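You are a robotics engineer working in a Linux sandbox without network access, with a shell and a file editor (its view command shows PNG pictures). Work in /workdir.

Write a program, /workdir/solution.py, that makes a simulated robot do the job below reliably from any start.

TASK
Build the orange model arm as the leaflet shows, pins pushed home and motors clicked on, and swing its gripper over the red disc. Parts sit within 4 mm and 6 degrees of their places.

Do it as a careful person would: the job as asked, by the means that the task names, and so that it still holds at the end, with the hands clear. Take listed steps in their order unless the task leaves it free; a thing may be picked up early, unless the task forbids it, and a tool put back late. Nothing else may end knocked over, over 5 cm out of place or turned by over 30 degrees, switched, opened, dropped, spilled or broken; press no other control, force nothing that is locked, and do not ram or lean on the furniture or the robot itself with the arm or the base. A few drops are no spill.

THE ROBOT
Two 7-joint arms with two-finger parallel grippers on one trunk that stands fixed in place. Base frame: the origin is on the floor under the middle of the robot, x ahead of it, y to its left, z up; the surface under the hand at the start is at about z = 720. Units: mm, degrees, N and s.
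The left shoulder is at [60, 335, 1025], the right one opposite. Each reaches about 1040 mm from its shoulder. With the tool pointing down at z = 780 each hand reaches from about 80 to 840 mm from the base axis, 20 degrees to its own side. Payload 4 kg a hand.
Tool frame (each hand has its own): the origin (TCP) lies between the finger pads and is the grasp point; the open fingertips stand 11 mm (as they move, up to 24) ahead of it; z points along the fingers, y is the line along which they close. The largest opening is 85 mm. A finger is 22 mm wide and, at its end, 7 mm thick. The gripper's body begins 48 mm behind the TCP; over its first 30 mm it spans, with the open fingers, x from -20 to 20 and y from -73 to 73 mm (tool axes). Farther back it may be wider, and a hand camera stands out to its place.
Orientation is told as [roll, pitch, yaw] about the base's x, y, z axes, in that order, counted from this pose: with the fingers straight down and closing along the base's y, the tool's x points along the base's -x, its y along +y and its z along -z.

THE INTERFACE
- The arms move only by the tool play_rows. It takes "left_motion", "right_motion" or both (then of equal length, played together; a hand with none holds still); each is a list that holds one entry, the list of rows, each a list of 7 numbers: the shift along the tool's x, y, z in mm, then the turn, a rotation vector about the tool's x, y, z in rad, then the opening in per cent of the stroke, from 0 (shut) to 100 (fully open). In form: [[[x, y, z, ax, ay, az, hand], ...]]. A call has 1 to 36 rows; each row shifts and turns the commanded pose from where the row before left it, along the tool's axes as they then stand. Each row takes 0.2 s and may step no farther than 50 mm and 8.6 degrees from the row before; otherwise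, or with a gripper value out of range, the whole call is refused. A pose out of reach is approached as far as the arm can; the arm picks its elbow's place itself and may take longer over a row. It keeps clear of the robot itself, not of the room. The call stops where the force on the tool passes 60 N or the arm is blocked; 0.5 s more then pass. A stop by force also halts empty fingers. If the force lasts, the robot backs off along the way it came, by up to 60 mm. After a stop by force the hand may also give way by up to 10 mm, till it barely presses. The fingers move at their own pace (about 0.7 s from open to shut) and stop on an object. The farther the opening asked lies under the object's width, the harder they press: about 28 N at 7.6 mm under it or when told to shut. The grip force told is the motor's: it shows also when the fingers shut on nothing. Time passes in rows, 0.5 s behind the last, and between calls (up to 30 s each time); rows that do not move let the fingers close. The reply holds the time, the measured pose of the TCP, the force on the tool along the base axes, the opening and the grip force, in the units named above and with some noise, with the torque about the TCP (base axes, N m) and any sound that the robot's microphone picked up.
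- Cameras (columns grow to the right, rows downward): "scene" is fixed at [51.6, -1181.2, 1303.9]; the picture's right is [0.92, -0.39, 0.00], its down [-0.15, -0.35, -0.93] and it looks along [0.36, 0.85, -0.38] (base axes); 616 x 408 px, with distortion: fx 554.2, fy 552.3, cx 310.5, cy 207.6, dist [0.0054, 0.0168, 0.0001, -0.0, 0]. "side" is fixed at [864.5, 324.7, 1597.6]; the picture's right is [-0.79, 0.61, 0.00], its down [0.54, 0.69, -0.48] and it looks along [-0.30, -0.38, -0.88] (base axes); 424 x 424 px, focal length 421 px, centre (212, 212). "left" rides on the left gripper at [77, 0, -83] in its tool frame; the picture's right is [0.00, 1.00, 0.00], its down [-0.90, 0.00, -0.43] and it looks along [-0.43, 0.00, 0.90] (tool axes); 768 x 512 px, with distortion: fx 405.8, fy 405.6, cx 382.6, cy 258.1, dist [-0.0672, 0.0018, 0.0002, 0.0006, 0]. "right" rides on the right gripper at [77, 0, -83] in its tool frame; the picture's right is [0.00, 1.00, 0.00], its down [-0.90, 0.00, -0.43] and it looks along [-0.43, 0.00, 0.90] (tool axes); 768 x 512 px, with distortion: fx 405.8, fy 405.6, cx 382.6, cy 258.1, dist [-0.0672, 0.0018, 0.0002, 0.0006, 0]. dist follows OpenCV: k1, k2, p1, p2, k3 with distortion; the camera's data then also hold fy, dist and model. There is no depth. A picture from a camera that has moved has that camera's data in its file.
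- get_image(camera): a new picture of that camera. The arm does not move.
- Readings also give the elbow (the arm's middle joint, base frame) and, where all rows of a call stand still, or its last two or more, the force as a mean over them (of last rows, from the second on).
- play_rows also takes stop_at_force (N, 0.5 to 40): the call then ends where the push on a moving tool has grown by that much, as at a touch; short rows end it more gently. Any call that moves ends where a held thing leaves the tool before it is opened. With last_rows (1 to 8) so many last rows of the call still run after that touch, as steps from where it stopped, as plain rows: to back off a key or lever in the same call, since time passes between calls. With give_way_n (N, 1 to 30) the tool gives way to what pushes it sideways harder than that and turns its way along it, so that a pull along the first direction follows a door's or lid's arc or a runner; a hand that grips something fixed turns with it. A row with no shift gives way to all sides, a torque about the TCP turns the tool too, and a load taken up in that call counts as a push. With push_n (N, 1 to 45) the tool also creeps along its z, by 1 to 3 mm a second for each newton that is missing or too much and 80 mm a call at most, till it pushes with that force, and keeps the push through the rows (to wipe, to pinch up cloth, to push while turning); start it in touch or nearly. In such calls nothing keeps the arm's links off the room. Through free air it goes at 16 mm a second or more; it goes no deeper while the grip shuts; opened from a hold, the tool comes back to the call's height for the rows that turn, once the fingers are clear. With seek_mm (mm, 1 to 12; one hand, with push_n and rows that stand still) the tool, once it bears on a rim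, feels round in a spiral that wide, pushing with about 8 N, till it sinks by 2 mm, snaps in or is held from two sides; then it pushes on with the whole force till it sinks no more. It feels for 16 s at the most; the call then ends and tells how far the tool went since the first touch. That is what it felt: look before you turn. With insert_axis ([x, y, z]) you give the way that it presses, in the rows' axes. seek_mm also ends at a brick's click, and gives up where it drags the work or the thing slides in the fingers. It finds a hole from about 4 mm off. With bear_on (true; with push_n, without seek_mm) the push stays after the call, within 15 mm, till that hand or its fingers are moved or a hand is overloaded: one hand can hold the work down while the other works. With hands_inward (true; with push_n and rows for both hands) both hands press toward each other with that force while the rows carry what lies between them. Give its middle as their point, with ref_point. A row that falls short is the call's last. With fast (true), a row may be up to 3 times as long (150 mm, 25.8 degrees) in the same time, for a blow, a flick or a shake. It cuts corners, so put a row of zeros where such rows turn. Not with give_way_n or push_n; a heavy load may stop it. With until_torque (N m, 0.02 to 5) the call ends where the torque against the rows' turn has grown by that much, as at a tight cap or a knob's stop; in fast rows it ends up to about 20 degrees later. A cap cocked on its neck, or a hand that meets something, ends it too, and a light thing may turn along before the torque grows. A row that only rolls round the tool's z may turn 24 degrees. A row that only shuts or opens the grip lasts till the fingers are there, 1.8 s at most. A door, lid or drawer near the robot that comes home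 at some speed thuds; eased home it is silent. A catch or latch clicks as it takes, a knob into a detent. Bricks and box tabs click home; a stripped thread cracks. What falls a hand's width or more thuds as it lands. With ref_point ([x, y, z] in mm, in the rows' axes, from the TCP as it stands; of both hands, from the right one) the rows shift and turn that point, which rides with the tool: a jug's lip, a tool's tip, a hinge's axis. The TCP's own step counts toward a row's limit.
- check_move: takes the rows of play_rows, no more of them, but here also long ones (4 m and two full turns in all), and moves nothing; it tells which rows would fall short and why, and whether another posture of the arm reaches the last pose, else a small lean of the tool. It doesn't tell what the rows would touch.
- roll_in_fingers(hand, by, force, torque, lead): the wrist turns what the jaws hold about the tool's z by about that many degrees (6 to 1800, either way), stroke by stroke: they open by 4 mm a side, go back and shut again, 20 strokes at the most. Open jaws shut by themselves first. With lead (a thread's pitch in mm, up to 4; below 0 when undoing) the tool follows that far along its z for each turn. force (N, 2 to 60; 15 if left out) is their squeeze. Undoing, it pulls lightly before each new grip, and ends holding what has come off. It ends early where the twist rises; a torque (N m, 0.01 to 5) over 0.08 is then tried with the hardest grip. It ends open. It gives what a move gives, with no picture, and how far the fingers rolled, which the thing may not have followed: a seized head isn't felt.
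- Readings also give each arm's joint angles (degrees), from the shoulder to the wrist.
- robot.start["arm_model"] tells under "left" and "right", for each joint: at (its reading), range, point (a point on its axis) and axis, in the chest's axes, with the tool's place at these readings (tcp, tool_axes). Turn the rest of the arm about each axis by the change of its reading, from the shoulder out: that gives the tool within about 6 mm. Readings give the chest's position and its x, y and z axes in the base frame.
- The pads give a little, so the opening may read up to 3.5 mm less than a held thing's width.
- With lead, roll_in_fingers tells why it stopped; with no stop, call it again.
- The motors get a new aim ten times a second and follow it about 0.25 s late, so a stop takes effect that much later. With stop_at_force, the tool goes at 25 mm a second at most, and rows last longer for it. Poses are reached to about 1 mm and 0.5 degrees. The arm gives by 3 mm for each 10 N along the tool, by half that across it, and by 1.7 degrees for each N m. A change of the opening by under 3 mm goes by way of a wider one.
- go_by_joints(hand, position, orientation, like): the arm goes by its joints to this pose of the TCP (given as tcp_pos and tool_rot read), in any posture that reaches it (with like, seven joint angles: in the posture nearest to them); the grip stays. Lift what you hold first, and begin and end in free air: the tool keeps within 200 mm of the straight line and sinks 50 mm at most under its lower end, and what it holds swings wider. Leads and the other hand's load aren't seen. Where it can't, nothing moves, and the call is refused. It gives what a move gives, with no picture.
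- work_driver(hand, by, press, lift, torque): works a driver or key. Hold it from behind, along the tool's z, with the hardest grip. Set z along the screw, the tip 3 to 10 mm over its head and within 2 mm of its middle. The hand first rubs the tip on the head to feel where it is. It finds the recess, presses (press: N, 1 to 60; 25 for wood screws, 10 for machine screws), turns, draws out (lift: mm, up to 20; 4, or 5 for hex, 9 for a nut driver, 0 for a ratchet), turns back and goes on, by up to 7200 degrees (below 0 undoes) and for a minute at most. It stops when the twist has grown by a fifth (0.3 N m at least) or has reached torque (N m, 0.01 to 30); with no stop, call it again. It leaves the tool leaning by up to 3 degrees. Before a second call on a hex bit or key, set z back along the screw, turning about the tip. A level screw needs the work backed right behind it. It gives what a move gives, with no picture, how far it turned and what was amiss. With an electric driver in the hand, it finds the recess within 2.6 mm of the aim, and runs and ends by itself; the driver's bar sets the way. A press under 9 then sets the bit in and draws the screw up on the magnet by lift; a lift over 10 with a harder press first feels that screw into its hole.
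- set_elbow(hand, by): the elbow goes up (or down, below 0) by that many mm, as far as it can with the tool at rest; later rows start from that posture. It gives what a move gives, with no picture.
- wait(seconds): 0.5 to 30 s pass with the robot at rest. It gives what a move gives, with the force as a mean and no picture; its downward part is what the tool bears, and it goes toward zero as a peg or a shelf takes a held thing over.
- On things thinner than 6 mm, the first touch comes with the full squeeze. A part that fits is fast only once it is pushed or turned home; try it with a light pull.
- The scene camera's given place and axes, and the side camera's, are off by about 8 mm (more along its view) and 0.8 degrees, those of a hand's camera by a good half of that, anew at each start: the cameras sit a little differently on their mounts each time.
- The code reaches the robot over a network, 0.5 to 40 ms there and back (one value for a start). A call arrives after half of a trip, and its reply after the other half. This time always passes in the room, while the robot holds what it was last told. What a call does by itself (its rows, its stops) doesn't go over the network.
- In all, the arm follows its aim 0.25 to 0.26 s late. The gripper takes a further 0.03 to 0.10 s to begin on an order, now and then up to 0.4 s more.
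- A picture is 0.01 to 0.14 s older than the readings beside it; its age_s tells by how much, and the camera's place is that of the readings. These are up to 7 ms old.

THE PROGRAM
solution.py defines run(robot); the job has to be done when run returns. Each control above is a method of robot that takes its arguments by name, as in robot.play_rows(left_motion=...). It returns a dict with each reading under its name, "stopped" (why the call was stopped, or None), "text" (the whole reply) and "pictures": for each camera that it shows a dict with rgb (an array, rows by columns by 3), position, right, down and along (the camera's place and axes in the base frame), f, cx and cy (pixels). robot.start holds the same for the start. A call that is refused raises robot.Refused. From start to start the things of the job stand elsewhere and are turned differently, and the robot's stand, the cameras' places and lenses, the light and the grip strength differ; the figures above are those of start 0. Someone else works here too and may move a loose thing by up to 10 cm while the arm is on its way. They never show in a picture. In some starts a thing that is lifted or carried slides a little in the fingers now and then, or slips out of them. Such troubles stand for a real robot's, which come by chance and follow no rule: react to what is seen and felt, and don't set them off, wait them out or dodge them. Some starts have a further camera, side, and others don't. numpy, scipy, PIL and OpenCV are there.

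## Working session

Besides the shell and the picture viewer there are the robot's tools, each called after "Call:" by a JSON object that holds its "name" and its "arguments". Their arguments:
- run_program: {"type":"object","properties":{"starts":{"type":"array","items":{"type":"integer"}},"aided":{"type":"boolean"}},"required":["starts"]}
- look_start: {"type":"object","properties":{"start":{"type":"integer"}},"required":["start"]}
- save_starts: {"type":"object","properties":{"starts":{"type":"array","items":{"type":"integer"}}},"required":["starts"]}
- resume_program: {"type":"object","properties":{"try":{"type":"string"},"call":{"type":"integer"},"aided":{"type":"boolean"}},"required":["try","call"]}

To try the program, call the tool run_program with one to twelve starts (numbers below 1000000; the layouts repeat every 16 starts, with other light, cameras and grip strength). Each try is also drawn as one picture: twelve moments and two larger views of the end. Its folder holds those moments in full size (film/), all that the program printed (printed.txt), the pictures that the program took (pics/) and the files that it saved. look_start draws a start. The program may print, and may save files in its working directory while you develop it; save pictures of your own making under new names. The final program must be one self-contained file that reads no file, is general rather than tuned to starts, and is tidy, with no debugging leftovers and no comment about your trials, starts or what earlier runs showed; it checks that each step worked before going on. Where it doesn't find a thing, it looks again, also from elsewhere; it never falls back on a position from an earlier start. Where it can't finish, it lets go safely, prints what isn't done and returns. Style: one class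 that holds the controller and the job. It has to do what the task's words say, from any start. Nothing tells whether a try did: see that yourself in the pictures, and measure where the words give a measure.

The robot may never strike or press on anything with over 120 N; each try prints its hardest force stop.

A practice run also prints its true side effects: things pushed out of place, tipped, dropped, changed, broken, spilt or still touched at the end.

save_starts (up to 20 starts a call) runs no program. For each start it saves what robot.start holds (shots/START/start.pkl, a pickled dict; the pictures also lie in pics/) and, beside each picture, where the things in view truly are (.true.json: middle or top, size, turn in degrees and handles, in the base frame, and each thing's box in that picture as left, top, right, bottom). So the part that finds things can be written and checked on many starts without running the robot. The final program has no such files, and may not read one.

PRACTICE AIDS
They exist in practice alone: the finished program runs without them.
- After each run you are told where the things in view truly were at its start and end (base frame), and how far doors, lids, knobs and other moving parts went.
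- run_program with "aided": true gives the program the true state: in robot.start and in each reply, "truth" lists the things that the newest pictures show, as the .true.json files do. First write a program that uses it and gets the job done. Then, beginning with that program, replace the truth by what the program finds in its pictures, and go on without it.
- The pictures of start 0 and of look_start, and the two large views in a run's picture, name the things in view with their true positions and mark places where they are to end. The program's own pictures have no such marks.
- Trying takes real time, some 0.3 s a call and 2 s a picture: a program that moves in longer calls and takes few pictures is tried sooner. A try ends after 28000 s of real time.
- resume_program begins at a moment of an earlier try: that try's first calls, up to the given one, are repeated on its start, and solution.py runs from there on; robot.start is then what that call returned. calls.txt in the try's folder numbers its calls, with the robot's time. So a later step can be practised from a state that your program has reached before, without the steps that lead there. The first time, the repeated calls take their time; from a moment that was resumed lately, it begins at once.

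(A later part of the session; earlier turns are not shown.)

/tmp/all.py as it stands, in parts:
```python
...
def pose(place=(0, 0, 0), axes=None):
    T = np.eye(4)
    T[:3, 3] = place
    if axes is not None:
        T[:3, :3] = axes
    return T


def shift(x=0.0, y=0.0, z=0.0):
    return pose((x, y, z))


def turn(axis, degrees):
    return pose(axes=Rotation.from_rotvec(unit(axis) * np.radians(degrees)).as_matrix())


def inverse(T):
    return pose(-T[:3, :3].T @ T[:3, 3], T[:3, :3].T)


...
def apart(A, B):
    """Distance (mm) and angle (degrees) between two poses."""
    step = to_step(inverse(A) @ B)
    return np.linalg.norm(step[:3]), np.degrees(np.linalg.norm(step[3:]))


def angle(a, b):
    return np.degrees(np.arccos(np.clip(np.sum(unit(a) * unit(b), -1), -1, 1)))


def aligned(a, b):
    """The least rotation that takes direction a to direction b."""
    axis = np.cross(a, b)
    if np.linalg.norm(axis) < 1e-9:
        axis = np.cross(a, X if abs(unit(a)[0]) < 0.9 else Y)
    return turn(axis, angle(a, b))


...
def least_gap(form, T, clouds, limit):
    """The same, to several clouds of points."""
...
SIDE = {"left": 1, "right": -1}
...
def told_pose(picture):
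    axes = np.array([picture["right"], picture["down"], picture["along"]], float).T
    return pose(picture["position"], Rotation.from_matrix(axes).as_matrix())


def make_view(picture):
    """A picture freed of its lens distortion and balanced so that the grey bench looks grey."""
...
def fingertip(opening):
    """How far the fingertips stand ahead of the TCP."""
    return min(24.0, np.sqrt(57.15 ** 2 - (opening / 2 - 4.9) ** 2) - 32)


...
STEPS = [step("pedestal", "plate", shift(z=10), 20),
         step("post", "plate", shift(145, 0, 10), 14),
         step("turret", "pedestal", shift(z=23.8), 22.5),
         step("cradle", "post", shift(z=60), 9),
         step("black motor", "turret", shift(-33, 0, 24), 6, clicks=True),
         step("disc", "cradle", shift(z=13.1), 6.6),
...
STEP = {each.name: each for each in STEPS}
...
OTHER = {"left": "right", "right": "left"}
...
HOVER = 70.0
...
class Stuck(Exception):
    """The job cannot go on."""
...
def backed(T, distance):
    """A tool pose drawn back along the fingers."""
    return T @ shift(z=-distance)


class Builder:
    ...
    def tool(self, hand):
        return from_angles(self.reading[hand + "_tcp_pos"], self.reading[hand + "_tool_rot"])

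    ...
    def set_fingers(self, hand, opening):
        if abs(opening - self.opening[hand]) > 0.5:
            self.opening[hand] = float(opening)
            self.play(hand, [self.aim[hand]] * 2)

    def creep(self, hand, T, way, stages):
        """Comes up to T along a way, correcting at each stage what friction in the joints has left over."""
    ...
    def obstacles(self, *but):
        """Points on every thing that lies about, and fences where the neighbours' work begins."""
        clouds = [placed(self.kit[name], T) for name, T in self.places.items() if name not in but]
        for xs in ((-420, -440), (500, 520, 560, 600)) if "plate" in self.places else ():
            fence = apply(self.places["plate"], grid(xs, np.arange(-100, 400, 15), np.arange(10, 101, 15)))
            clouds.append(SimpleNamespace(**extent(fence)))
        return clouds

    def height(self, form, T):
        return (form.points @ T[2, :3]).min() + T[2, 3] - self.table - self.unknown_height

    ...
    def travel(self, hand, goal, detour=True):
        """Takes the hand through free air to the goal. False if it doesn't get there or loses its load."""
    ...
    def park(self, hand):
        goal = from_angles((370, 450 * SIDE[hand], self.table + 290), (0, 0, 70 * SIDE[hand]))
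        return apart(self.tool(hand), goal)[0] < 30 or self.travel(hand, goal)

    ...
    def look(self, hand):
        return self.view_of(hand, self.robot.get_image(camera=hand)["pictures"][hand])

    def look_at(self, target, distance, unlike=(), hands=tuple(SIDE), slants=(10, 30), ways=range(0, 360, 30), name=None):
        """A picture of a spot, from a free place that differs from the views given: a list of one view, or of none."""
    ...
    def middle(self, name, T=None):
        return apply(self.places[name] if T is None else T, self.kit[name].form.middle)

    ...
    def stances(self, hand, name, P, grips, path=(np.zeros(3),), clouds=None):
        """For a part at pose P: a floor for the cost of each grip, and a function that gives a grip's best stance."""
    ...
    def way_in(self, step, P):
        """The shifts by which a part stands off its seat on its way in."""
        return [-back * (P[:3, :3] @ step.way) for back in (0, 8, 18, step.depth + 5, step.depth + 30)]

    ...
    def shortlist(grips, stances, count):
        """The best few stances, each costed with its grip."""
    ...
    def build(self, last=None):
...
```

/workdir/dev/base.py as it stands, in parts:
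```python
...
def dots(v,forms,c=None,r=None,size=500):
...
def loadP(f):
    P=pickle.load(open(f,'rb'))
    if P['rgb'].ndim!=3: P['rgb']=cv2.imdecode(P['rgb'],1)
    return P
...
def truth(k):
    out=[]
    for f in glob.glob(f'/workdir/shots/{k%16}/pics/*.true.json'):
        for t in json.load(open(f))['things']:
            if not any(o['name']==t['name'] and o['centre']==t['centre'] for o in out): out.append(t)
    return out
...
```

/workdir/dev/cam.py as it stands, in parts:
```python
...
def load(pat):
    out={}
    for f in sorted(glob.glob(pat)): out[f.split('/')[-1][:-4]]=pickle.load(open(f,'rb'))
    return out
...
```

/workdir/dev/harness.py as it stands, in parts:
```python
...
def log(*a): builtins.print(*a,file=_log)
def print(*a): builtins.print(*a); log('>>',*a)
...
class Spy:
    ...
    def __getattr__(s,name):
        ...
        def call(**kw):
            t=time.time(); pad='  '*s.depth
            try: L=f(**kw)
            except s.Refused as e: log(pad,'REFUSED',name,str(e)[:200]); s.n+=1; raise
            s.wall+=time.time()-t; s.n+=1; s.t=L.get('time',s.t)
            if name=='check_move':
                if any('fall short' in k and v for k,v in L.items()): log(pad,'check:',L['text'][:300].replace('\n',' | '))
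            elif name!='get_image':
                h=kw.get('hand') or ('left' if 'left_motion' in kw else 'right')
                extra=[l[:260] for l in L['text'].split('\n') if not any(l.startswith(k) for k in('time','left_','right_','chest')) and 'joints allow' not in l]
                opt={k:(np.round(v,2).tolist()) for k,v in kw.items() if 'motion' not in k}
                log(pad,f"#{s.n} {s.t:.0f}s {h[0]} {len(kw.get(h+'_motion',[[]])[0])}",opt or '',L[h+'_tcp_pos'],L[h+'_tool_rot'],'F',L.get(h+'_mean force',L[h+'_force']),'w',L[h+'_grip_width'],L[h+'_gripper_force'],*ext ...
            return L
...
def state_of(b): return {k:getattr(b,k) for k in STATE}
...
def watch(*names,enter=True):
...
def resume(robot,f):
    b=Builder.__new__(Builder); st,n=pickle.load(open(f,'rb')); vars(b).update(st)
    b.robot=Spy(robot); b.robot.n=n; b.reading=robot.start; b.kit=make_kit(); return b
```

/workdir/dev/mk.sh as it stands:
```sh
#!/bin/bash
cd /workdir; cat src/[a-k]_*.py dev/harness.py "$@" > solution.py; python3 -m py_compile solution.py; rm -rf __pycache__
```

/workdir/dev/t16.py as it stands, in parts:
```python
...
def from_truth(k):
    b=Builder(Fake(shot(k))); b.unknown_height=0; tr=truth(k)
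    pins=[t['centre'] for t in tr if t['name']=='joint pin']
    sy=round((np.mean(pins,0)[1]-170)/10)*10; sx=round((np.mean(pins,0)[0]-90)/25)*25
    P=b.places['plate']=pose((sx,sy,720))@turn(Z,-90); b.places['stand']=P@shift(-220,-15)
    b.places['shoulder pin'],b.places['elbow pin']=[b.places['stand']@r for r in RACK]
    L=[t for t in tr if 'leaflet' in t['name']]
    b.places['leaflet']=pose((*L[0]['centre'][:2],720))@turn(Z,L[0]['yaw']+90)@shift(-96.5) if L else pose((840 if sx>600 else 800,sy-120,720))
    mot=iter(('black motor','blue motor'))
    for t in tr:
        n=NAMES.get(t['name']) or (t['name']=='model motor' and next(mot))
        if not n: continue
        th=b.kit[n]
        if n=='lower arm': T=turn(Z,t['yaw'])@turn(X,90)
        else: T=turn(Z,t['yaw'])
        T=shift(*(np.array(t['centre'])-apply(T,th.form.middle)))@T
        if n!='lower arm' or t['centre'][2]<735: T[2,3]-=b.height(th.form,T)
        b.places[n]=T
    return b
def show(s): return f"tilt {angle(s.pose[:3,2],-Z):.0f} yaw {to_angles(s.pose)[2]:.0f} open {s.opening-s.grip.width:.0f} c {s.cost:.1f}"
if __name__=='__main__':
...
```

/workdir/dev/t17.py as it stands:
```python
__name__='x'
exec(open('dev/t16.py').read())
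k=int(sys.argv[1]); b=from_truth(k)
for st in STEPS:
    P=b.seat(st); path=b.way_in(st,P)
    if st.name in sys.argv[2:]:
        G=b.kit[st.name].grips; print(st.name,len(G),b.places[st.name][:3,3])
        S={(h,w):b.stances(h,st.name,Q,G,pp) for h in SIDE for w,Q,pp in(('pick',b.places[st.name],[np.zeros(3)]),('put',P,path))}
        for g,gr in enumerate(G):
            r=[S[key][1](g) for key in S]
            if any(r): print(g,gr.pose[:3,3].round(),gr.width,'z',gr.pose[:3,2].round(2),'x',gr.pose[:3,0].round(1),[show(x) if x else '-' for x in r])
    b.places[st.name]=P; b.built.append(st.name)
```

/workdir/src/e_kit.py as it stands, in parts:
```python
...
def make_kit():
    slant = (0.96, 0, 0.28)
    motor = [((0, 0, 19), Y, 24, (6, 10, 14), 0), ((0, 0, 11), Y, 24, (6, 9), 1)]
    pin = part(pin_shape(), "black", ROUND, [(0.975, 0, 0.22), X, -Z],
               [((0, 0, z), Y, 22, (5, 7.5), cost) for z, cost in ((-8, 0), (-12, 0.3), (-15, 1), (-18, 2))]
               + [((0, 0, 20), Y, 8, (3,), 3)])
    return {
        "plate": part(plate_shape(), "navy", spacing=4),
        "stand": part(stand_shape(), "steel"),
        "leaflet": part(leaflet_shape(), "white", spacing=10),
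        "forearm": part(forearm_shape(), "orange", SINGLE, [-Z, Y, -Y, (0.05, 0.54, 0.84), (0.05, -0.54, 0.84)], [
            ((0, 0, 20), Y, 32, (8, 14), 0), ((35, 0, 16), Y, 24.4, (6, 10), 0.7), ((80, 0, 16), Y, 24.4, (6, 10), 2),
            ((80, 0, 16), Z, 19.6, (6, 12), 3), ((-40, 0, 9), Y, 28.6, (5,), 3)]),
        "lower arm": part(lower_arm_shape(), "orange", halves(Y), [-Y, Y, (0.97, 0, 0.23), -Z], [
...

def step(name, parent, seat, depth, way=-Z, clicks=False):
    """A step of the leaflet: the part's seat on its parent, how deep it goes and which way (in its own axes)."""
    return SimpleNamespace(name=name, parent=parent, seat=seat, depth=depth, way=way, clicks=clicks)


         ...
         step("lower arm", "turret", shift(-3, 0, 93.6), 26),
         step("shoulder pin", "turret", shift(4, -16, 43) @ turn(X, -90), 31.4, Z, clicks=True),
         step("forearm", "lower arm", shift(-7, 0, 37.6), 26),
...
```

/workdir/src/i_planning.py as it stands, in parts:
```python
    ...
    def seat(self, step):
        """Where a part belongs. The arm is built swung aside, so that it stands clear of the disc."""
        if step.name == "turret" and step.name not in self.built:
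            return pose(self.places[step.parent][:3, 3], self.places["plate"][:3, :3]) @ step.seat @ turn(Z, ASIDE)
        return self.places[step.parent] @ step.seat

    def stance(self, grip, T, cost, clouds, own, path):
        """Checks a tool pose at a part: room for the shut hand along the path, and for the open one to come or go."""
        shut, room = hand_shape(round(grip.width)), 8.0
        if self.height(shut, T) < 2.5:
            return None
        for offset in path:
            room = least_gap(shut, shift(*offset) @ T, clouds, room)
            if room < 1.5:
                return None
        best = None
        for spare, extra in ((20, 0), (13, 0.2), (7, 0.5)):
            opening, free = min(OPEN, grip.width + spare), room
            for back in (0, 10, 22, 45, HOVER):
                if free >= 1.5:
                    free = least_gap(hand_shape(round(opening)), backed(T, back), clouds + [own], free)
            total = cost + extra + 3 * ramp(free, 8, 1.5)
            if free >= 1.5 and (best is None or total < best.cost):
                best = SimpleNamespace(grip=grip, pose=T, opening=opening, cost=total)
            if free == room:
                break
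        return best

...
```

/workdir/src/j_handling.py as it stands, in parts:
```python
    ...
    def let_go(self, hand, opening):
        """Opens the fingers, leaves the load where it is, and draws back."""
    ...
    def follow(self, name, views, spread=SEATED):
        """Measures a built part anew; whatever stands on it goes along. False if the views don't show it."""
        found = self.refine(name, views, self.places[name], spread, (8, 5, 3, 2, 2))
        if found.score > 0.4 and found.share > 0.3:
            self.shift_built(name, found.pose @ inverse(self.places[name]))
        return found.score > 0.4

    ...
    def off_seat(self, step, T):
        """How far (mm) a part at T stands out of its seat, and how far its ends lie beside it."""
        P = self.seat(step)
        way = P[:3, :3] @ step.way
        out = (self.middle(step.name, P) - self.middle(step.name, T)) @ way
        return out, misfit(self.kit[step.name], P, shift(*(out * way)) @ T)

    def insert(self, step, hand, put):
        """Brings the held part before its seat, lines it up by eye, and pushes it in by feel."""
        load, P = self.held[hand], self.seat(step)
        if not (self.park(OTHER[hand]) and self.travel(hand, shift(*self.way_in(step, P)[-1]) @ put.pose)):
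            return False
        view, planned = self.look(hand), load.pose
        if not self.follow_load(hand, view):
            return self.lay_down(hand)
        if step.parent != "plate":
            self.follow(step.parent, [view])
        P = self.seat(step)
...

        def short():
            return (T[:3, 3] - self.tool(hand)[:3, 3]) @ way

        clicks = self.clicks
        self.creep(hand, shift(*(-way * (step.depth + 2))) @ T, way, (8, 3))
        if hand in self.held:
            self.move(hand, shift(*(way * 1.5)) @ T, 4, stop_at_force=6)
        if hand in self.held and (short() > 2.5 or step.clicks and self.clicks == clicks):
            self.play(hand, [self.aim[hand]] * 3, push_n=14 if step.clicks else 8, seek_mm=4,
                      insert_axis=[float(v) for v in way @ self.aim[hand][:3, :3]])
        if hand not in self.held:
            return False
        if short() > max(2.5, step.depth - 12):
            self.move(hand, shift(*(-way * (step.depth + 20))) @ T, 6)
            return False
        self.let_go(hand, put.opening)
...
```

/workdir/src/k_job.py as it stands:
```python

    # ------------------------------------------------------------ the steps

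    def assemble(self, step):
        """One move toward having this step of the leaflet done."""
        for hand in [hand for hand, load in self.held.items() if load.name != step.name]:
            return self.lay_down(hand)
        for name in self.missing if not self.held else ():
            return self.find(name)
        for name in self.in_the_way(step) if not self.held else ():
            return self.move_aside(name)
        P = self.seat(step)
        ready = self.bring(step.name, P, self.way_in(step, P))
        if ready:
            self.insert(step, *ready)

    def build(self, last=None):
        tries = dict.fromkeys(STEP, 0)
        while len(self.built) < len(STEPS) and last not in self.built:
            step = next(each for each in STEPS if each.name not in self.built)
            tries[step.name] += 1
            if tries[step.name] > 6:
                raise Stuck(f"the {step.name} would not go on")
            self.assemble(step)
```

```bash
cd /workdir && ls runs/005_start0/ runs/006_start0 runs/004_start0 | head -120; cat dev/mont.py; python3 -c "
import json,glob
for f in glob.glob('shots/0/pics/*left.true.json'):
    for t in json.load(open(f))['things']: print(t)
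"
```

```text
runs/004_start0:
calls.txt
film.png
printed.txt
solution.py

runs/005_start0/:
calls.txt
cond_right_2.pkl
cond_right_3.pkl
cond_right_4.pkl
cradle_right_0.pkl
cradle_right_2.pkl
disc_right_0.pkl
disc_right_1.pkl
disc_right_2.pkl
disc_right_3.pkl
film.png
foreA_right_1.pkl
foreA_right_2.pkl
foreA_right_3.pkl
foreB_right_1.pkl
foreB_right_2.pkl
foreB_right_3.pkl
fore_right_1.pkl
fore_right_2.pkl
fore_right_3.pkl
fore_right_4.pkl
fore_right_5.pkl
grip_right_1.pkl
grip_right_2.pkl
grip_right_3.pkl
lower_left_0.pkl
lower_left_1.pkl
lower_left_2.pkl
lower_left_4.pkl
ped_left_0.pkl
ped_left_1.pkl
ped_left_2.pkl
ped_left_3.pkl
ped_left_4.pkl
pins_left_1.pkl
pins_left_2.pkl
pins_left_3.pkl
pins_left_5.pkl
pins_left_6.pkl
pins_left_7.pkl
plate_left_0.pkl
plate_left_1.pkl
plate_left_3.pkl
plate_left_4.pkl
plate_left_5.pkl
plate_left_7.pkl
post_right_1.pkl
post_right_2.pkl
printed.txt
sock_left_0.pkl
sock_left_1.pkl
sock_left_2.pkl
sock_left_3.pkl
sock_left_4.pkl
sock_left_5.pkl
sock_left_6.pkl
solution.py
stud_left_0.pkl
stud_left_1.pkl
stud_left_2.pkl
turret_left_0.pkl
turret_left_2.pkl
turret_left_3.pkl
turret_left_4.pkl
turret_left_5.pkl

runs/006_start0:
calls.txt
film.png
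hand_0.pkl
hand_135.pkl
hand_180.pkl
hand_270.pkl
hand_45.pkl
hand_90.pkl
open_0.pkl
open_100.pkl
open_33.pkl
open_66.pkl
own_0.pkl
own_100.pkl
own_33.pkl
own_66.pkl
printed.txt
shut_0.pkl
solution.py
import sys
from PIL import Image
# usage: mont.py out cols scale rot files...
out,cols,sc,rot=sys.argv[1],int(sys.argv[2]),float(sys.argv[3]),int(sys.argv[4])
ims=[Image.open(f).convert('RGB').rotate(rot,expand=True) for f in sys.argv[5:]]
ims=[i.resize((int(i.width*sc),int(i.height*sc)),Image.LANCZOS) for i in ims]
w=max(i.width for i in ims);h=max(i.height for i in ims)
M=Image.new('RGB',(w*cols,h*((len(ims)+cols-1)//cols)))
for k,i in enumerate(ims): M.paste(i,((k%cols)*w,(k//cols)*h))
M.save(out)
{'name': 'disc post', 'centre': [402.0, -77.0, 754.0], 'size': [30.0, 30.0, 69.0], 'yaw': -27.0, 'tilt': 0, 'foot_top_z': [720.0, 789.0], 'box': [32, 5, 117, 53]}
{'name': 'disc cradle', 'centre': [429.0, -250.0, 730.0], 'size': [46.0, 46.0, 20.0], 'yaw': 20.0, 'tilt': 0, 'foot_top_z': [720.0, 739.0]}
{'name': 'model disc', 'centre': [586.0, -274.0, 729.0], 'size': [58.0, 58.0, 19.0], 'yaw': -32.0, 'tilt': 0, 'foot_top_z': [720.0, 739.0], 'box': [-18, 218, -2, 262]}
{'name': 'arm pedestal', 'centre': [382.0, 0.0, 743.0], 'size': [58.0, 58.0, 46.0], 'yaw': -17.0, 'tilt': 0, 'foot_top_z': [720.0, 766.0], 'box': [128, -17, 216, 37]}
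{'name': 'arm turret', 'centre': [437.0, 197.0, 748.0], 'size': [75.0, 58.0, 56.0], 'yaw': -50.0, 'tilt': 0, 'foot_top_z': [720.0, 776.0], 'box': [377, 16, 469, 108]}
{'name': 'lower arm', 'centre': [829.0, 142.0, 734.0], 'size': [46.0, 28.0, 127.0], 'yaw': 159.0, 'tilt': 90, 'foot_top_z': [720.0, 748.0], 'box': [316, 386, 415, 440]}
{'name': 'joint pin', 'centre': [666.0, 215.0, 740.0], 'size': [22.0, 22.0, 48.0], 'yaw': -90.0, 'tilt': 115, 'foot_top_z': [720.0, 760.0], 'box': [421, 280, 443, 327]}
{'name': 'forearm', 'centre': [690.0, -289.0, 742.0], 'size': [230.0, 32.0, 45.0], 'yaw': -104.0, 'tilt': 0, 'foot_top_z': [720.0, 765.0], 'box': [-17, 306, 95, 358]}
{'name': 'joint pin', 'centre': [665.0, 145.0, 739.0], 'size': [22.0, 22.0, 48.0], 'yaw': -90.0, 'tilt': 114, 'foot_top_z': [720.0, 759.0], 'box': [354, 280, 375, 327]}
{'name': 'model gripper', 'centre': [711.0, -93.0, 760.0], 'size': [28.0, 26.0, 80.0], 'yaw': 111.0, 'tilt': 0, 'foot_top_z': [720.0, 800.0], 'box': [105, 325, 168, 391]}
{'name': 'cable conduit', 'centre': [476.0, -407.0, 743.0], 'size': [96.0, 18.0, 46.0], 'yaw': -37.0, 'tilt': 0, 'foot_top_z': [720.0, 766.0]}
{'name': 'model motor', 'centre': [451.0, 17.0, 735.0], 'size': [24.0, 24.0, 30.0], 'yaw': 142.0, 'tilt': 0, 'foot_top_z': [720.0, 750.0], 'box': [185, 68, 227, 101]}
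{'name': 'model motor', 'centre': [507.0, -258.0, 735.0], 'size': [24.0, 24.0, 30.0], 'yaw': -147.0, 'tilt': 0, 'foot_top_z': [720.0, 750.0]}
{'name': 'green plug', 'centre': [550.0, -518.0, 728.0], 'size': [16.0, 16.0, 56.0], 'yaw': -90.0, 'tilt': 90, 'foot_top_z': [720.0, 736.0]}
{'name': 'green lead', 'centre': [443.0, -555.0, 723.0], 'corners': [[390.0, -524.0, 722.0], [388.0, -581.0, 722.0], [524.0, -592.0, 728.0], [524.0, -518.0, 728.0]], 'top_z': 728.0}
{'name': 'model arm leaflet', 'centre': [898.0, -174.0, 853.0], 'size': [420.0, 193.0, 265.0], 'yaw': -90.0, 'tilt': 0, 'foot_top_z': [720.0, 985.0], 'box': [-15, 382, 298, 536]}
```

View /workdir/runs/002_start0/pics/003_right.png

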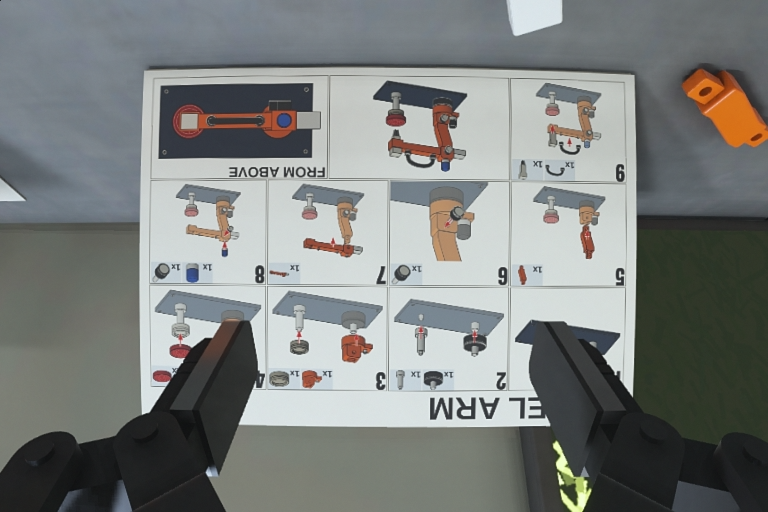

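```bash
cd /workdir && cat > dev/t18.py <<'E'
exec(open('dev/base.py').read())
ims=[]
for k in (1,2,3,5,6,7):
    P=loadP(f'runs/005_start0/pins_left_{k}.pkl'); v=make_view(P); v.rgb=v.image.clip(0,255).astype(np.uint8); v.camera=told_pose(P)
    ims.append(dots(v,[],np.array([670,180,738.]),65,500))
cv2.imwrite('v/a.png',np.vstack([np.hstack(ims[:3]),np.hstack(ims[3:])])[...,::-1])
E
python3 dev/t18.py
```

```text
(no output)
```

View /workdir/v/a.png

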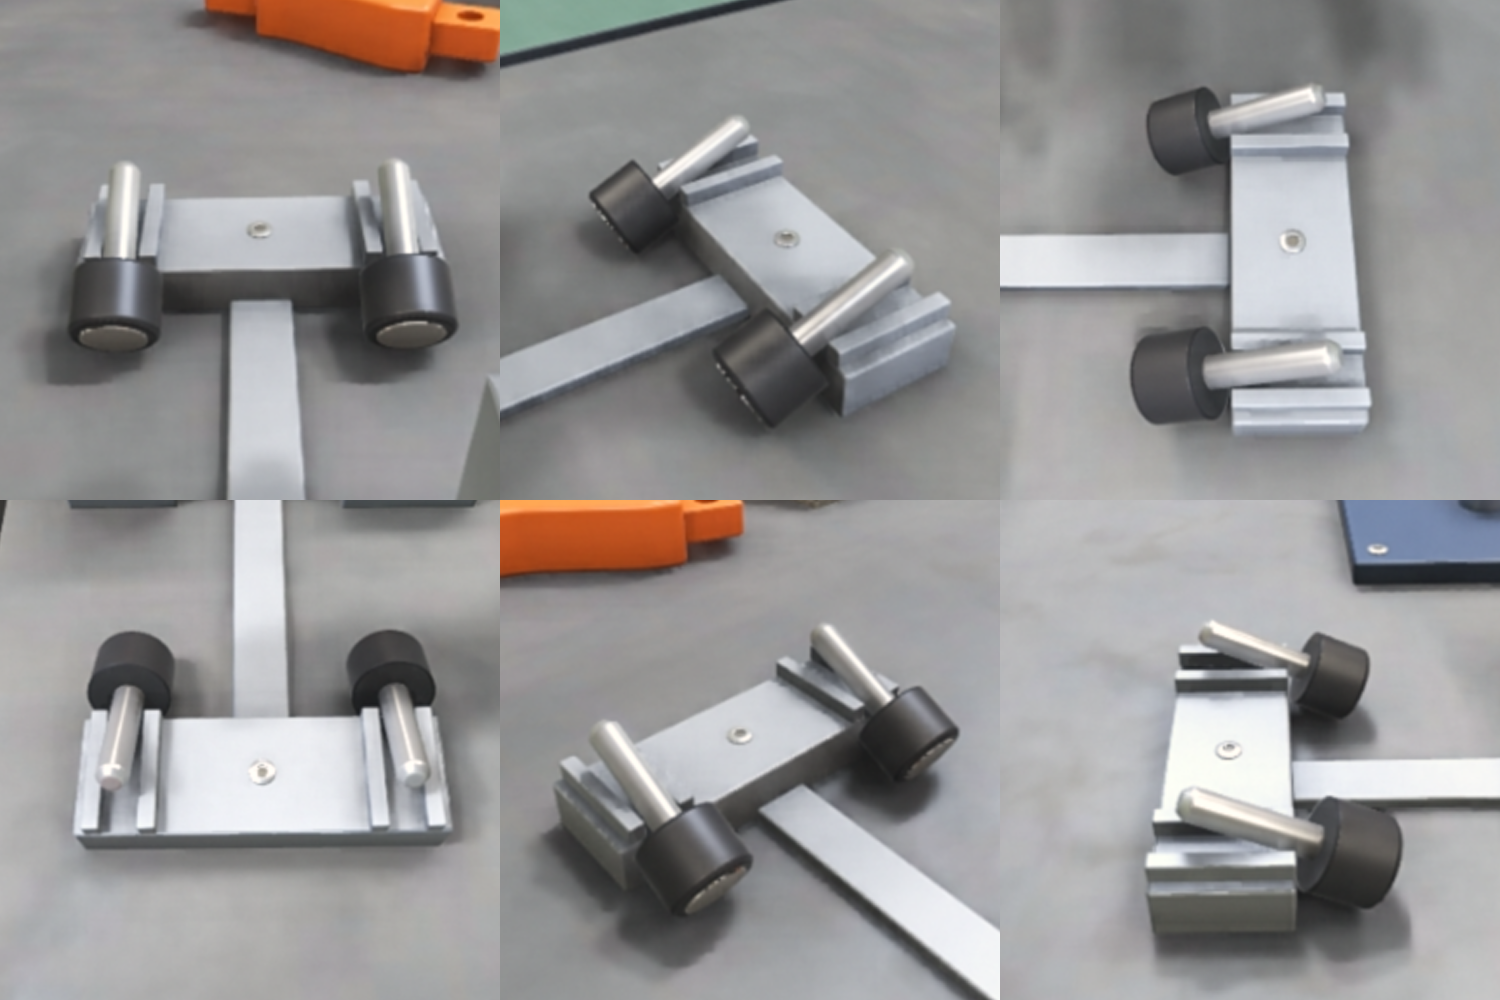

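```bash
cd /workdir && python3 - <<'E'
import re
def sub(f,a,b):
    s=open(f).read(); assert s.count(a)==1,(f,a,s.count(a)); open(f,'w').write(s.replace(a,b))
sub('src/e_kit.py','''[((0, 0, z), Y, 22, (5, 7.5), cost) for z, cost in ((-8, 0), (-12, 0.3), (-15, 1), (-18, 2))]
               + [((0, 0, 20), Y, 8, (3,), 3)])''','''[((0, 0, -7), Y, 22, (4, 7), 0), ((0, 0, -12), Y, 22, (4, 7), 0.3), ((0, 0, 20), Y, 8, (3,), 3)])''')
sub('src/e_kit.py','''def step(name, parent, seat, depth, way=-Z, clicks=False):''','''def step(name, parent, seat, depth, way=-Z, clicks=False, proud=0.0):''')
sub('src/e_kit.py','''way=way, clicks=clicks)''','''way=way, clicks=clicks, proud=proud)''')
s=open('src/e_kit.py').read().replace('31.4, Z, clicks=True)','24.4, Z, clicks=True, proud=7)'); open('src/e_kit.py','w').write(s)
sub('src/i_planning.py','''    def stance(self, grip''','''    def berth(self, step):
        """Where the hand leaves a part: in its seat, or standing proud of it where the fingers need the room."""
        return self.seat(step) @ shift(*(-step.proud * step.way))

    def stance(self, grip''')
sub('src/k_job.py','P = self.seat(step)','P = self.berth(step)')
sub('src/j_handling.py','load, P = self.held[hand], self.seat(step)','load, P = self.held[hand], self.berth(step)')
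sub('src/j_handling.py','''        P = self.seat(step)
        T, way''','''        P = self.berth(step)
        T, way''')
sub('src/j_handling.py','step.clicks and self.clicks == clicks):','step.clicks and not step.proud and self.clicks == clicks):')
sub('dev/t16.py','P=b.seat(st); path','P=b.berth(st); path')
sub('dev/t16.py','b.places[st.name]=P;','b.places[st.name]=b.seat(st);')
sub('dev/t17.py','P=b.seat(st); path','P=b.berth(st); path')
sub('dev/t17.py','b.places[st.name]=P;','b.places[st.name]=b.seat(st);')
sub('dev/harness.py','''f"#{s.n} {s.t:.0f}s {h[0]}''','''f"#{s.n} {s.t:.0f}s/{time.time()-t:.1f} {h[0]}''')
E
timeout 500 python3 -u dev/t16.py 0 1; tail -5 runs/011_start0/calls.txt; ls runs/011_start0 | head -60
```

```text
layout 0 [575.  10.]
    lower arm PASS right 11.0 [ 1. 14. -3.] tilt 44 yaw 53 open 20 c 4.9 | [-6.  0. 36.] tilt 0 yaw -115 open 20 c 0.5 meet [474. -92. 858.] [66, 66] 3.5s 
    shoulder pin left 8.6 [-19.   0. -12.] tilt 40 yaw 0 open 13 c 4.4 | tilt 33 yaw -17 open 20 c 3.7 11.9s 
    elbow pin NONE
layout 1 [675. -40.]
    turret PASS left 13.6 [-10.   0.  24.] tilt 45 yaw -164 open 20 c 5.7 | [13.  0. 57.] tilt 30 yaw 65 open 20 c 1.4 meet [485. -74. 830.] [38, 38] 2.4s 
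    black motor right 3.7 [ 4.  0. 33.] tilt 15 yaw -93 open 20 c 0.9 | tilt 15 yaw -115 open 20 c 2.2 2.0s 
    lower arm PASS left 13.5 [-7. 14. 66.] tilt 45 yaw 111 open 20 c 7.5 | [  3.   0. -36.] tilt 15 yaw 65 open 20 c 0.3 meet [590. -93. 868.] [67, 67] 2.2s 
    shoulder pin NONE
    forearm NONE
    elbow pin NONE
    gripper right 8.3 [14.  0. 90.] tilt 45 yaw -154 open 20 c 2.6 | tilt 45 yaw -115 open 20 c 4.5 3.2s 
219 353.1 s play_rows
220 354.2 s play_rows
221 355.4 s play_rows
222 356.5 s play_rows
223 356.5 s get_image
calls.txt
film
film.png
log.txt
pics
printed.txt
s038.pkl
s062.pkl
s086.pkl
s111.pkl
s135.pkl
s158.pkl
s184.pkl
s211.pkl
s223.pkl
solution.py
v000l.pkl
v000r.pkl
v005r.pkl
v008r.pkl
v011r.pkl
v014r.pkl
v017r.pkl
v020r.pkl
v025l.pkl
v029l.pkl
v032l.pkl
v035l.pkl
v038l.pkl
v042l.pkl
v052l.pkl
v062l.pkl
v068r.pkl
v078r.pkl
v086r.pkl
v092l.pkl
v101l.pkl
v111l.pkl
v117r.pkl
v127r.pkl
v135r.pkl
v141l.pkl
v150l.pkl
v158l.pkl
v164r.pkl
v174r.pkl
v184r.pkl
v188r.pkl
v198r.pkl
v202l.pkl
v215l.pkl
v223l.pkl
```

```bash
cd /workdir && timeout 500 python3 -u dev/t17.py 0 "elbow pin" | cut -c1-220 | head -50;  cat > dev/t19.py <<'E'
__name__='x'
exec(open('dev/t16.py').read())
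k=int(sys.argv[1]); b=from_truth(k)
print({n:T[:3,3].round().tolist() for n,T in b.places.items()})
for st in STEPS:
    P=b.berth(st); path=b.way_in(st,P)
    if st.name in sys.argv[2:]:
        G=b.kit[st.name].grips
        for h in SIDE:
          for w,Q,pp in(('pick',b.places[st.name],[np.zeros(3)]),('put',P,path)):
            fl,best=b.stances(h,st.name,Q,G,pp)
            ok=[g for g in range(len(G)) if best(g)]
            print(st.name,h,w,'finite',np.isfinite(fl).sum(),'ok',len(ok),'of',len(G), sorted({(int(round(angle(G[g].pose[:3,2],Z))),int(G[g].pose[2,3].round())) for g in ok})[:20])
    b.places[st.name]=b.seat(st); b.built.append(st.name)
E
timeout 500 python3 -u dev/t19.py 1 forearm "shoulder pin" turret
```

```text
elbow pin 113 [658.  145.  735.8]
0 [  0.   0. -27.] 22 z [0. 0. 1.] x [1. 0. 0.] ['-', '-', '-', 'tilt 90 yaw 65 open 20 c 7.8']
1 [  0.   0. -24.] 22 z [0. 0. 1.] x [1. 0. 0.] ['-', '-', '-', 'tilt 90 yaw 65 open 20 c 8.2']
2 [ -5.   0. -26.] 22 z [0.26 0.   0.97] x [ 1.   0.  -0.3] ['-', 'tilt 86 yaw -99 open 20 c 8.0', '-', 'tilt 75 yaw -25 open 20 c 6.6']
3 [ -4.   0. -23.] 22 z [0.26 0.   0.97] x [ 1.   0.  -0.3] ['-', 'tilt 86 yaw -99 open 20 c 9.0', '-', 'tilt 75 yaw -25 open 20 c 7.8']
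4 [-10.   0. -24.] 22 z [0.5  0.   0.87] x [ 0.9  0.  -0.5] ['-', 'tilt 64 yaw -66 open 20 c 5.6', '-', 'tilt 60 yaw -25 open 20 c 6.0']
5 [ -8.   0. -22.] 22 z [0.5  0.   0.87] x [ 0.9  0.  -0.5] ['-', 'tilt 64 yaw -66 open 20 c 6.5', '-', 'tilt 61 yaw -49 open 20 c 6.9']
6 [-14.   0. -21.] 22 z [0.71 0.   0.71] x [ 0.7  0.  -0.7] ['-', 'tilt 45 yaw -25 open 20 c 4.3', '-', 'tilt 47 yaw -40 open 20 c 5.2']
7 [-12.   0. -19.] 22 z [0.71 0.   0.71] x [ 0.7  0.  -0.7] ['-', 'tilt 90 yaw 20 open 20 c 9.6', '-', '-']
8 [-17.   0. -17.] 22 z [0.87 0.   0.5 ] x [ 0.5  0.  -0.9] ['-', 'tilt 30 yaw -25 open 20 c 3.6', '-', 'tilt 30 yaw -25 open 20 c 4.4']
10 [-19.   0. -12.] 22 z [0.97 0.   0.26] x [ 0.3  0.  -1. ] ['-', 'tilt 15 yaw -25 open 20 c 3.3', '-', 'tilt 21 yaw -29 open 20 c 3.7']
12 [-20.   0.  -7.] 22 z [1. 0. 0.] x [ 0.  0. -1.] ['-', 'tilt 0 yaw -25 open 20 c 3.1', '-', 'tilt 0 yaw -25 open 20 c 3.3']
13 [-17.   0.  -7.] 22 z [1. 0. 0.] x [ 0.  0. -1.] ['-', 'tilt 0 yaw -25 open 20 c 3.1', '-', 'tilt 0 yaw -25 open 20 c 3.3']
36 [20.  0. -7.] 22 z [-1.  0. -0.] x [-0.  0.  1.] ['-', 'tilt 0 yaw 155 open 20 c 3.1', '-', 'tilt 0 yaw 155 open 20 c 3.3']
37 [17.  0. -7.] 22 z [-1.  0. -0.] x [-0.  0.  1.] ['-', 'tilt 0 yaw 155 open 20 c 3.1', '-', 'tilt 0 yaw 155 open 20 c 3.3']
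38 [ 19.   0. -12.] 22 z [-0.97  0.    0.26] x [0.3 0.  1. ] ['-', 'tilt 21 yaw 159 open 20 c 3.2', '-', 'tilt 21 yaw 151 open 20 c 3.7']
40 [ 17.   0. -17.] 22 z [-0.87  0.    0.5 ] x [0.5 0.  0.9] ['-', 'tilt 30 yaw 155 open 20 c 3.6', '-', 'tilt 30 yaw 155 open 20 c 4.4']
42 [ 14.   0. -21.] 22 z [-0.71  0.    0.71] x [0.7 0.  0.7] ['-', 'tilt 45 yaw 155 open 20 c 4.3', '-', 'tilt 47 yaw 140 open 20 c 5.2']
43 [ 12.   0. -19.] 22 z [-0.71  0.    0.71] x [0.7 0.  0.7] ['-', 'tilt 90 yaw -160 open 20 c 9.6', '-', '-']
44 [ 10.   0. -24.] 22 z [-0.5   0.    0.87] x [0.9 0.  0.5] ['-', 'tilt 64 yaw 114 open 20 c 5.6', '-', 'tilt 60 yaw 155 open 20 c 6.0']
45 [  9.   0. -22.] 22 z [-0.5   0.    0.87] x [0.9 0.  0.5] ['-', 'tilt 64 yaw 114 open 20 c 6.5', '-', 'tilt 61 yaw 131 open 20 c 6.9']
46 [  5.   0. -26.] 22 z [-0.26  0.    0.97] x [1.  0.  0.3] ['-', 'tilt 86 yaw 81 open 20 c 8.0', '-', 'tilt 75 yaw 155 open 20 c 6.6']
47 [  4.   0. -23.] 22 z [-0.26  0.    0.97] x [1.  0.  0.3] ['-', 'tilt 86 yaw 81 open 20 c 9.0', '-', 'tilt 75 yaw 155 open 20 c 7.8']
48 [  0.   0. -32.] 22 z [0. 0. 1.] x [1. 0. 0.] ['-', '-', '-', 'tilt 90 yaw 65 open 20 c 7.8']
49 [  0.   0. -29.] 22 z [0. 0. 1.] x [1. 0. 0.] ['-', '-', '-', 'tilt 90 yaw 65 open 20 c 7.8']
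50 [ -5.   0. -31.] 22 z [0.26 0.   0.97] x [ 1.   0.  -0.3] ['-', 'tilt 86 yaw -99 open 20 c 7.2', '-', 'tilt 76 yaw -69 open 20 c 5.7']
51 [ -4.   0. -28.] 22 z [0.26 0.   0.97] x [ 1.   0.  -0.3] ['-', 'tilt 86 yaw -99 open 20 c 7.2', '-', 'tilt 75 yaw -25 open 20 c 5.8']
52 [-10.   0. -29.] 22 z [0.5  0.   0.87] x [ 0.9  0.  -0.5] ['-', 'tilt 64 yaw -66 open 20 c 4.2', '-', 'tilt 61 yaw -49 open 20 c 4.3']
53 [ -8.   0. -27.] 22 z [0.5  0.   0.87] x [ 0.9  0.  -0.5] ['-', 'tilt 64 yaw -66 open 20 c 5.0', '-', 'tilt 61 yaw -49 open 20 c 5.2']
54 [-14.   0. -26.] 22 z [0.71 0.   0.71] x [ 0.7  0.  -0.7] ['-', 'tilt 45 yaw -25 open 20 c 2.7', '-', 'tilt 47 yaw -40 open 20 c 3.6']
55 [-12.   0. -24.] 22 z [0.71 0.   0.71] x [ 0.7  0.  -0.7] ['-', 'tilt 45 yaw -25 open 20 c 3.4', '-', 'tilt 47 yaw -40 open 20 c 4.2']
56 [-17.   0. -22.] 22 z [0.87 0.   0.5 ] x [ 0.5  0.  -0.9] ['-', 'tilt 33 yaw -17 open 20 c 2.0', '-', 'tilt 33 yaw -33 open 20 c 2.7']
57 [-15.   0. -21.] 22 z [0.87 0.   0.5 ] x [ 0.5  0.  -0.9] ['-', 'tilt 33 yaw -17 open 20 c 2.5', '-', 'tilt 33 yaw -33 open 20 c 3.2']
58 [-19.   0. -17.] 22 z [0.97 0.   0.26] x [ 0.3  0.  -1. ] ['-', 'tilt 15 yaw -25 open 20 c 1.4', '-', 'tilt 21 yaw -29 open 20 c 1.8']
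59 [-16.   0. -16.] 22 z [0.97 0.   0.26] x [ 0.3  0.  -1. ] ['-', 'tilt 15 yaw -25 open 20 c 1.7', '-', 'tilt 21 yaw -29 open 20 c 2.0']
60 [-20.   0. -12.] 22 z [1. 0. 0.] x [ 0.  0. -1.] ['-', 'tilt 0 yaw -25 open 20 c 1.7', '-', 'tilt 0 yaw -25 open 20 c 1.9']
61 [-17.   0. -12.] 22 z [1. 0. 0.] x [ 0.  0. -1.] ['-', 'tilt 0 yaw -25 open 20 c 1.7', '-', 'tilt 0 yaw -25 open 20 c 1.9']
62 [-19.   0.  -7.] 22 z [ 0.97  0.   -0.26] x [-0.3  0.  -1. ] ['tilt 10 yaw 0 open 20 c 2.6', '-', 'tilt 10 yaw 0 open 20 c 5.9', '-']
64 [-17.   0.  -2.] 22 z [ 0.87  0.   -0.5 ] x [-0.5  0.  -0.9] ['tilt 5 yaw 0 open 20 c 2.3', '-', '-', '-']
65 [-15.   0.  -4.] 22 z [ 0.87  0.   -0.5 ] x [-0.5  0.  -0.9] ['tilt 5 yaw 0 open 13 c 2.5', '-', '-', '-']
80 [17.  0. -2.] 22 z [-0.87  0.   -0.5 ] x [-0.5  0.   0.9] ['tilt 5 yaw 180 open 20 c 2.3', '-', '-', '-']
81 [15.  0. -3.] 22 z [-0.87  0.   -0.5 ] x [-0.5  0.   0.9] ['tilt 5 yaw 180 open 13 c 2.5', '-', '-', '-']
82 [19.  0. -7.] 22 z [-0.97  0.   -0.26] x [-0.3  0.   1. ] ['tilt 10 yaw 180 open 20 c 2.6', '-', 'tilt 10 yaw 180 open 20 c 5.9', '-']
84 [ 20.   0. -12.] 22 z [-1.  0. -0.] x [-0.  0.  1.] ['-', 'tilt 0 yaw 155 open 20 c 1.7', '-', 'tilt 0 yaw 155 open 20 c 1.9']
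85 [ 17.   0. -12.] 22 z [-1.  0. -0.] x [-0.  0.  1.] ['-', 'tilt 0 yaw 155 open 20 c 1.7', '-', 'tilt 0 yaw 155 open 20 c 1.9']
86 [ 19.   0. -17.] 22 z [-0.97  0.    0.26] x [0.3 0.  1. ] ['-', 'tilt 21 yaw 159 open 20 c 1.3', '-', 'tilt 21 yaw 151 open 20 c 1.8']
87 [ 16.   0. -16.] 22 z [-0.97  0.    0.26] x [0.3 0.  1. ] ['-', 'tilt 21 yaw 159 open 20 c 1.6', '-', 'tilt 21 yaw 151 open 20 c 2.0']
88 [ 17.   0. -22.] 22 z [-0.87  0.    0.5 ] x [0.5 0.  0.9] ['-', 'tilt 33 yaw 163 open 20 c 2.0', '-', 'tilt 33 yaw 147 open 20 c 2.7']
89 [ 15.   0. -21.] 22 z [-0.87  0.    0.5 ] x [0.5 0.  0.9] ['-', 'tilt 33 yaw 163 open 20 c 2.5', '-', 'tilt 33 yaw 147 open 20 c 3.2']
90 [ 14.   0. -26.] 22 z [-0.71  0.    0.71] x [0.7 0.  0.7] ['-', 'tilt 45 yaw 155 open 20 c 2.7', '-', 'tilt 47 yaw 140 open 20 c 3.6']
{'plate': [675.0, -40.0, 720.0], 'stand': [660.0, 180.0, 720.0], 'shoulder pin': [758.0, 165.0, 736.0], 'elbow pin': [758.0, 95.0, 736.0], 'leaflet': [840.0, -160.0, 720.0], 'post': [700.0, -406.0, 720.0], 'cradle': [620.0, -450.0, 720.0], 'disc': [740.0, -310.0, 720.0], 'pedestal': [488.0, -2.0, 720.0], 'turret': [807.0, -28.0, 720.0], 'lower arm': [862.0, 136.0, 734.0], 'forearm': [831.0, -276.0, 720.0], 'gripper': [742.0, 221.0, 720.0], 'conduit': [527.0, -182.0, 720.0], 'black motor': [529.0, 129.0, 720.0], 'blue motor': [606.0, 109.0, 720.0]}
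turret left pick finite 48 ok 10 of 232 [(120, 50), (135, 24), (135, 54), (150, 27), (150, 57)]
turret left put finite 50 ok 21 of 232 [(90, 42), (105, 18), (105, 45), (105, 46), (120, 21), (120, 50), (135, 54), (150, 51), (150, 56), (165, 52), (165, 58)]
turret right pick finite 42 ok 7 of 232 [(135, 24), (135, 54), (150, 27), (150, 57)]
turret right put finite 102 ok 58 of 232 [(90, 42), (105, 18), (105, 45), (105, 46), (120, 21), (120, 48), (120, 50), (120, 51), (135, 24), (135, 54), (150, 27), (150, 51), (150, 52), (150, 56), (150, 57), (165, 24), (165, 28), (165, 52), (165, 53), (165, 58)]
shoulder pin left pick finite 68 ok 0 of 113 []
shoulder pin left put finite 57 ok 38 of 113 [(0, -32), (0, -29), (0, -27), (0, -24), (15, -31), (15, -28), (15, -26), (15, -23), (30, -29), (30, -27), (30, -24), (30, -22), (45, -26), (45, -24), (45, -21), (60, -22), (60, -21), (60, -17), (75, -17), (75, -16)]
shoulder pin right pick finite 54 ok 0 of 113 []
shoulder pin right put finite 85 ok 38 of 113 [(0, -32), (0, -29), (0, -27), (0, -24), (15, -31), (15, -28), (15, -26), (15, -23), (30, -29), (30, -27), (30, -24), (30, -22), (45, -26), (45, -24), (45, -21), (60, -22), (60, -21), (60, -17), (75, -17), (75, -16)]
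forearm left pick finite 0 ok 0 of 214 []
forearm left put finite 26 ok 26 of 214 [(90, 16)]
forearm right pick finite 26 ok 0 of 214 []
forearm right put finite 75 ok 60 of 214 [(90, 16), (135, 26), (135, 27), (135, 29), (135, 31), (150, 28), (150, 29), (150, 32), (150, 34), (165, 27), (165, 30), (165, 33), (165, 35), (180, 30), (180, 34)]
```

```bash
cd /workdir && python3 - <<'E'
def sub(f,a,b):
    s=open(f).read(); assert s.count(a)==1,(f,a,s.count(a)); open(f,'w').write(s.replace(a,b))
sub('src/e_kit.py','''[((0, 0, -7), Y, 22, (4, 7), 0), ((0, 0, -12), Y, 22, (4, 7), 0.3), ((0, 0, 20), Y, 8, (3,), 3)])''','''[((0, 0, -7), Y, 22, (4, 7), 0), ((0, 0, -10.5), Y, 22, (4.5, 7.5), 0), ((0, 0, 23), Y, 8, (3,), 2)])''')
sub('src/i_planning.py','self.height(shut, T) < 2.5','self.height(shut, T) < 2')
E
cat > dev/sub.py <<'E'
def sub(f,a,b,n=1):
    f=__import__('glob').glob(f'/workdir/src/{f}_*.py')[0] if len(f)==1 else f
    s=open(f).read(); assert s.count(a)==n,(f,a,s.count(a)); open(f,'w').write(s.replace(a,b))
E
cat > dev/t20.py <<'E'
exec(open('dev/base.py').read())
for k in range(16):
    tr=truth(k); pins=[t['centre'] for t in tr if t['name']=='joint pin']
    print(k,np.mean(pins,0)[:2]-(90,170),[(t['centre'],t['yaw']) for t in tr if 'leaflet' in t['name']], len(tr))
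E
python3 dev/t20.py; grep -h "find_fixture\|leaflet" runs/010_start{5,13,15}/log.txt | head -20; python3 -c "
import pickle
from types import SimpleNamespace
s=pickle.load(open('runs/011_start0/s223.pkl','rb'))[0]
print(s['places']['leaflet'].round(2))"
```

```text
0 [575.5  10. ] [([898.0, -174.0, 853.0], -90.0)] 16
1 [675.5 -40. ] [] 13
2 [575.5 -90. ] [] 14
3 [575. 110.] [] 16
4 [575.5  10. ] [([901.0, -20.0, 853.0], -90.0)] 15
5 [625.5  10. ] [] 13
6 [625.  60.] [] 13
7 [575.5  10. ] [([892.0, -104.0, 853.0], -88.0)] 14
8 [575.5 -40. ] [] 16
9 [575.5  10. ] [([902.0, -98.0, 853.0], -96.0)] 16
10 [575.5 -90. ] [] 13
11 [625.5  10. ] [] 14
12 [625.5  10. ] [] 13
13 [625.5  10. ] [] 13
14 [625.5  60. ] [] 16
15 [575.5 -40. ] [] 14
[[ 1.0000e+00  1.0000e-02 -0.0000e+00  8.0328e+02]
 [-1.0000e-02  1.0000e+00 -0.0000e+00 -1.7448e+02]
 [ 0.0000e+00  0.0000e+00  1.0000e+00  7.2061e+02]
 [ 0.0000e+00  0.0000e+00  0.0000e+00  1.0000e+00]]grep: runs/010_start5/log.txt: No such file or directory
grep: runs/010_start13/log.txt: No such file or directory
grep: runs/010_start15/log.txt: No such file or directory
```

```bash
cd /workdir && python3 - <<'E'
import sys; sys.path.insert(0,'dev')
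from sub import sub
sub('dev/t16.py',"else pose((840 if sx>600 else 800,sy-120,720))","else pose((sx+227,sy-100,720))")
sub('dev/t16.py',"""        b.places[n]=T
    return b""","""        b.places[n]=T
    while not L and least_gap(b.kit['leaflet'].form,b.places['leaflet'],b.obstacles('leaflet')[:-2],15)<15: b.places['leaflet'][0,3]+=10
    return b""")
open('src/j_handling.py','a').write('''
    def squeeze(self, step):
        """Pushes a pin home by shutting the fingers across its head and the far side of the joint."""
        grips = [SimpleNamespace(pose=shift(z=7.6) @ aligned(Y, Z) @ turn(Z, roll) @ shift(z=bite - fingertip(49)),
                                 width=66, cost=cost) for roll in (0, 180) for bite, cost in ((8, 0), (4, 0.5))]
        options = [(stance, hand) for hand in SIDE
                   for stance in self.shortlist(grips, self.stances(hand, step.name, self.seat(step), grips), 4)]
        if not options:
            raise Stuck(f"there is no room to push the {step.name} home")
        stance, hand = min(options, key=lambda entry: entry[0].cost)
        self.park(OTHER[hand])
        self.set_fingers(hand, stance.opening)
        if not self.travel(hand, backed(stance.pose, HOVER)):
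            return False
        before = self.seat(step)
        self.follow(step.parent, [self.look(hand)])
        T = self.seat(step) @ inverse(before) @ stance.pose
        if self.creep(hand, T, T[:3, 2], (22, 6)):
            self.set_fingers(hand, 0)
        width = self.width(hand)
        self.let_go(hand, stance.opening)
        return width
''')
E
cat > dev/x4.py <<'E'
watch('squeeze')
def run(robot):
    b=resume(robot,'/workdir/runs/011_start0/s223.pkl'); r=b.robot
    try:
        b.build('shoulder pin')
        b.look_at(b.middle('shoulder pin'),200,[],slants=(50,60))
        b.squeeze(STEP['shoulder pin'])
        b.look(b.aim and min(SIDE,key=lambda h:apart(b.tool(h),b.places['turret'])[0]))
    except Exception as e: log(traceback.format_exc()); print('EXC',repr(e))
    pickle.dump((state_of(b),r.n),open(f's{r.n:03d}.pkl','wb'))
    print('built',len(b.built),'real',round(time.time()-r.t0),'robot',round(r.wall))
E
bash dev/mk.sh dev/x4.py; timeout 500 python3 -u dev/t16.py 0
```

```text
layout 0 [575.  10.]
    lower arm PASS right 11.0 [ 1. 14. -3.] tilt 44 yaw 53 open 20 c 4.9 | [-6.  0. 36.] tilt 0 yaw -115 open 20 c 0.5 meet [474. -92. 858.] [66, 66] 3.5s 
    shoulder pin left 8.6 [-19.   0. -12.] tilt 40 yaw 0 open 13 c 4.4 | tilt 33 yaw -17 open 20 c 3.7 11.5s 
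    elbow pin left 6.3 [-20.   0. -11.] tilt 25 yaw 0 open 13 c 3.7 | tilt 0 yaw -25 open 20 c 2.2 2.1s 
```

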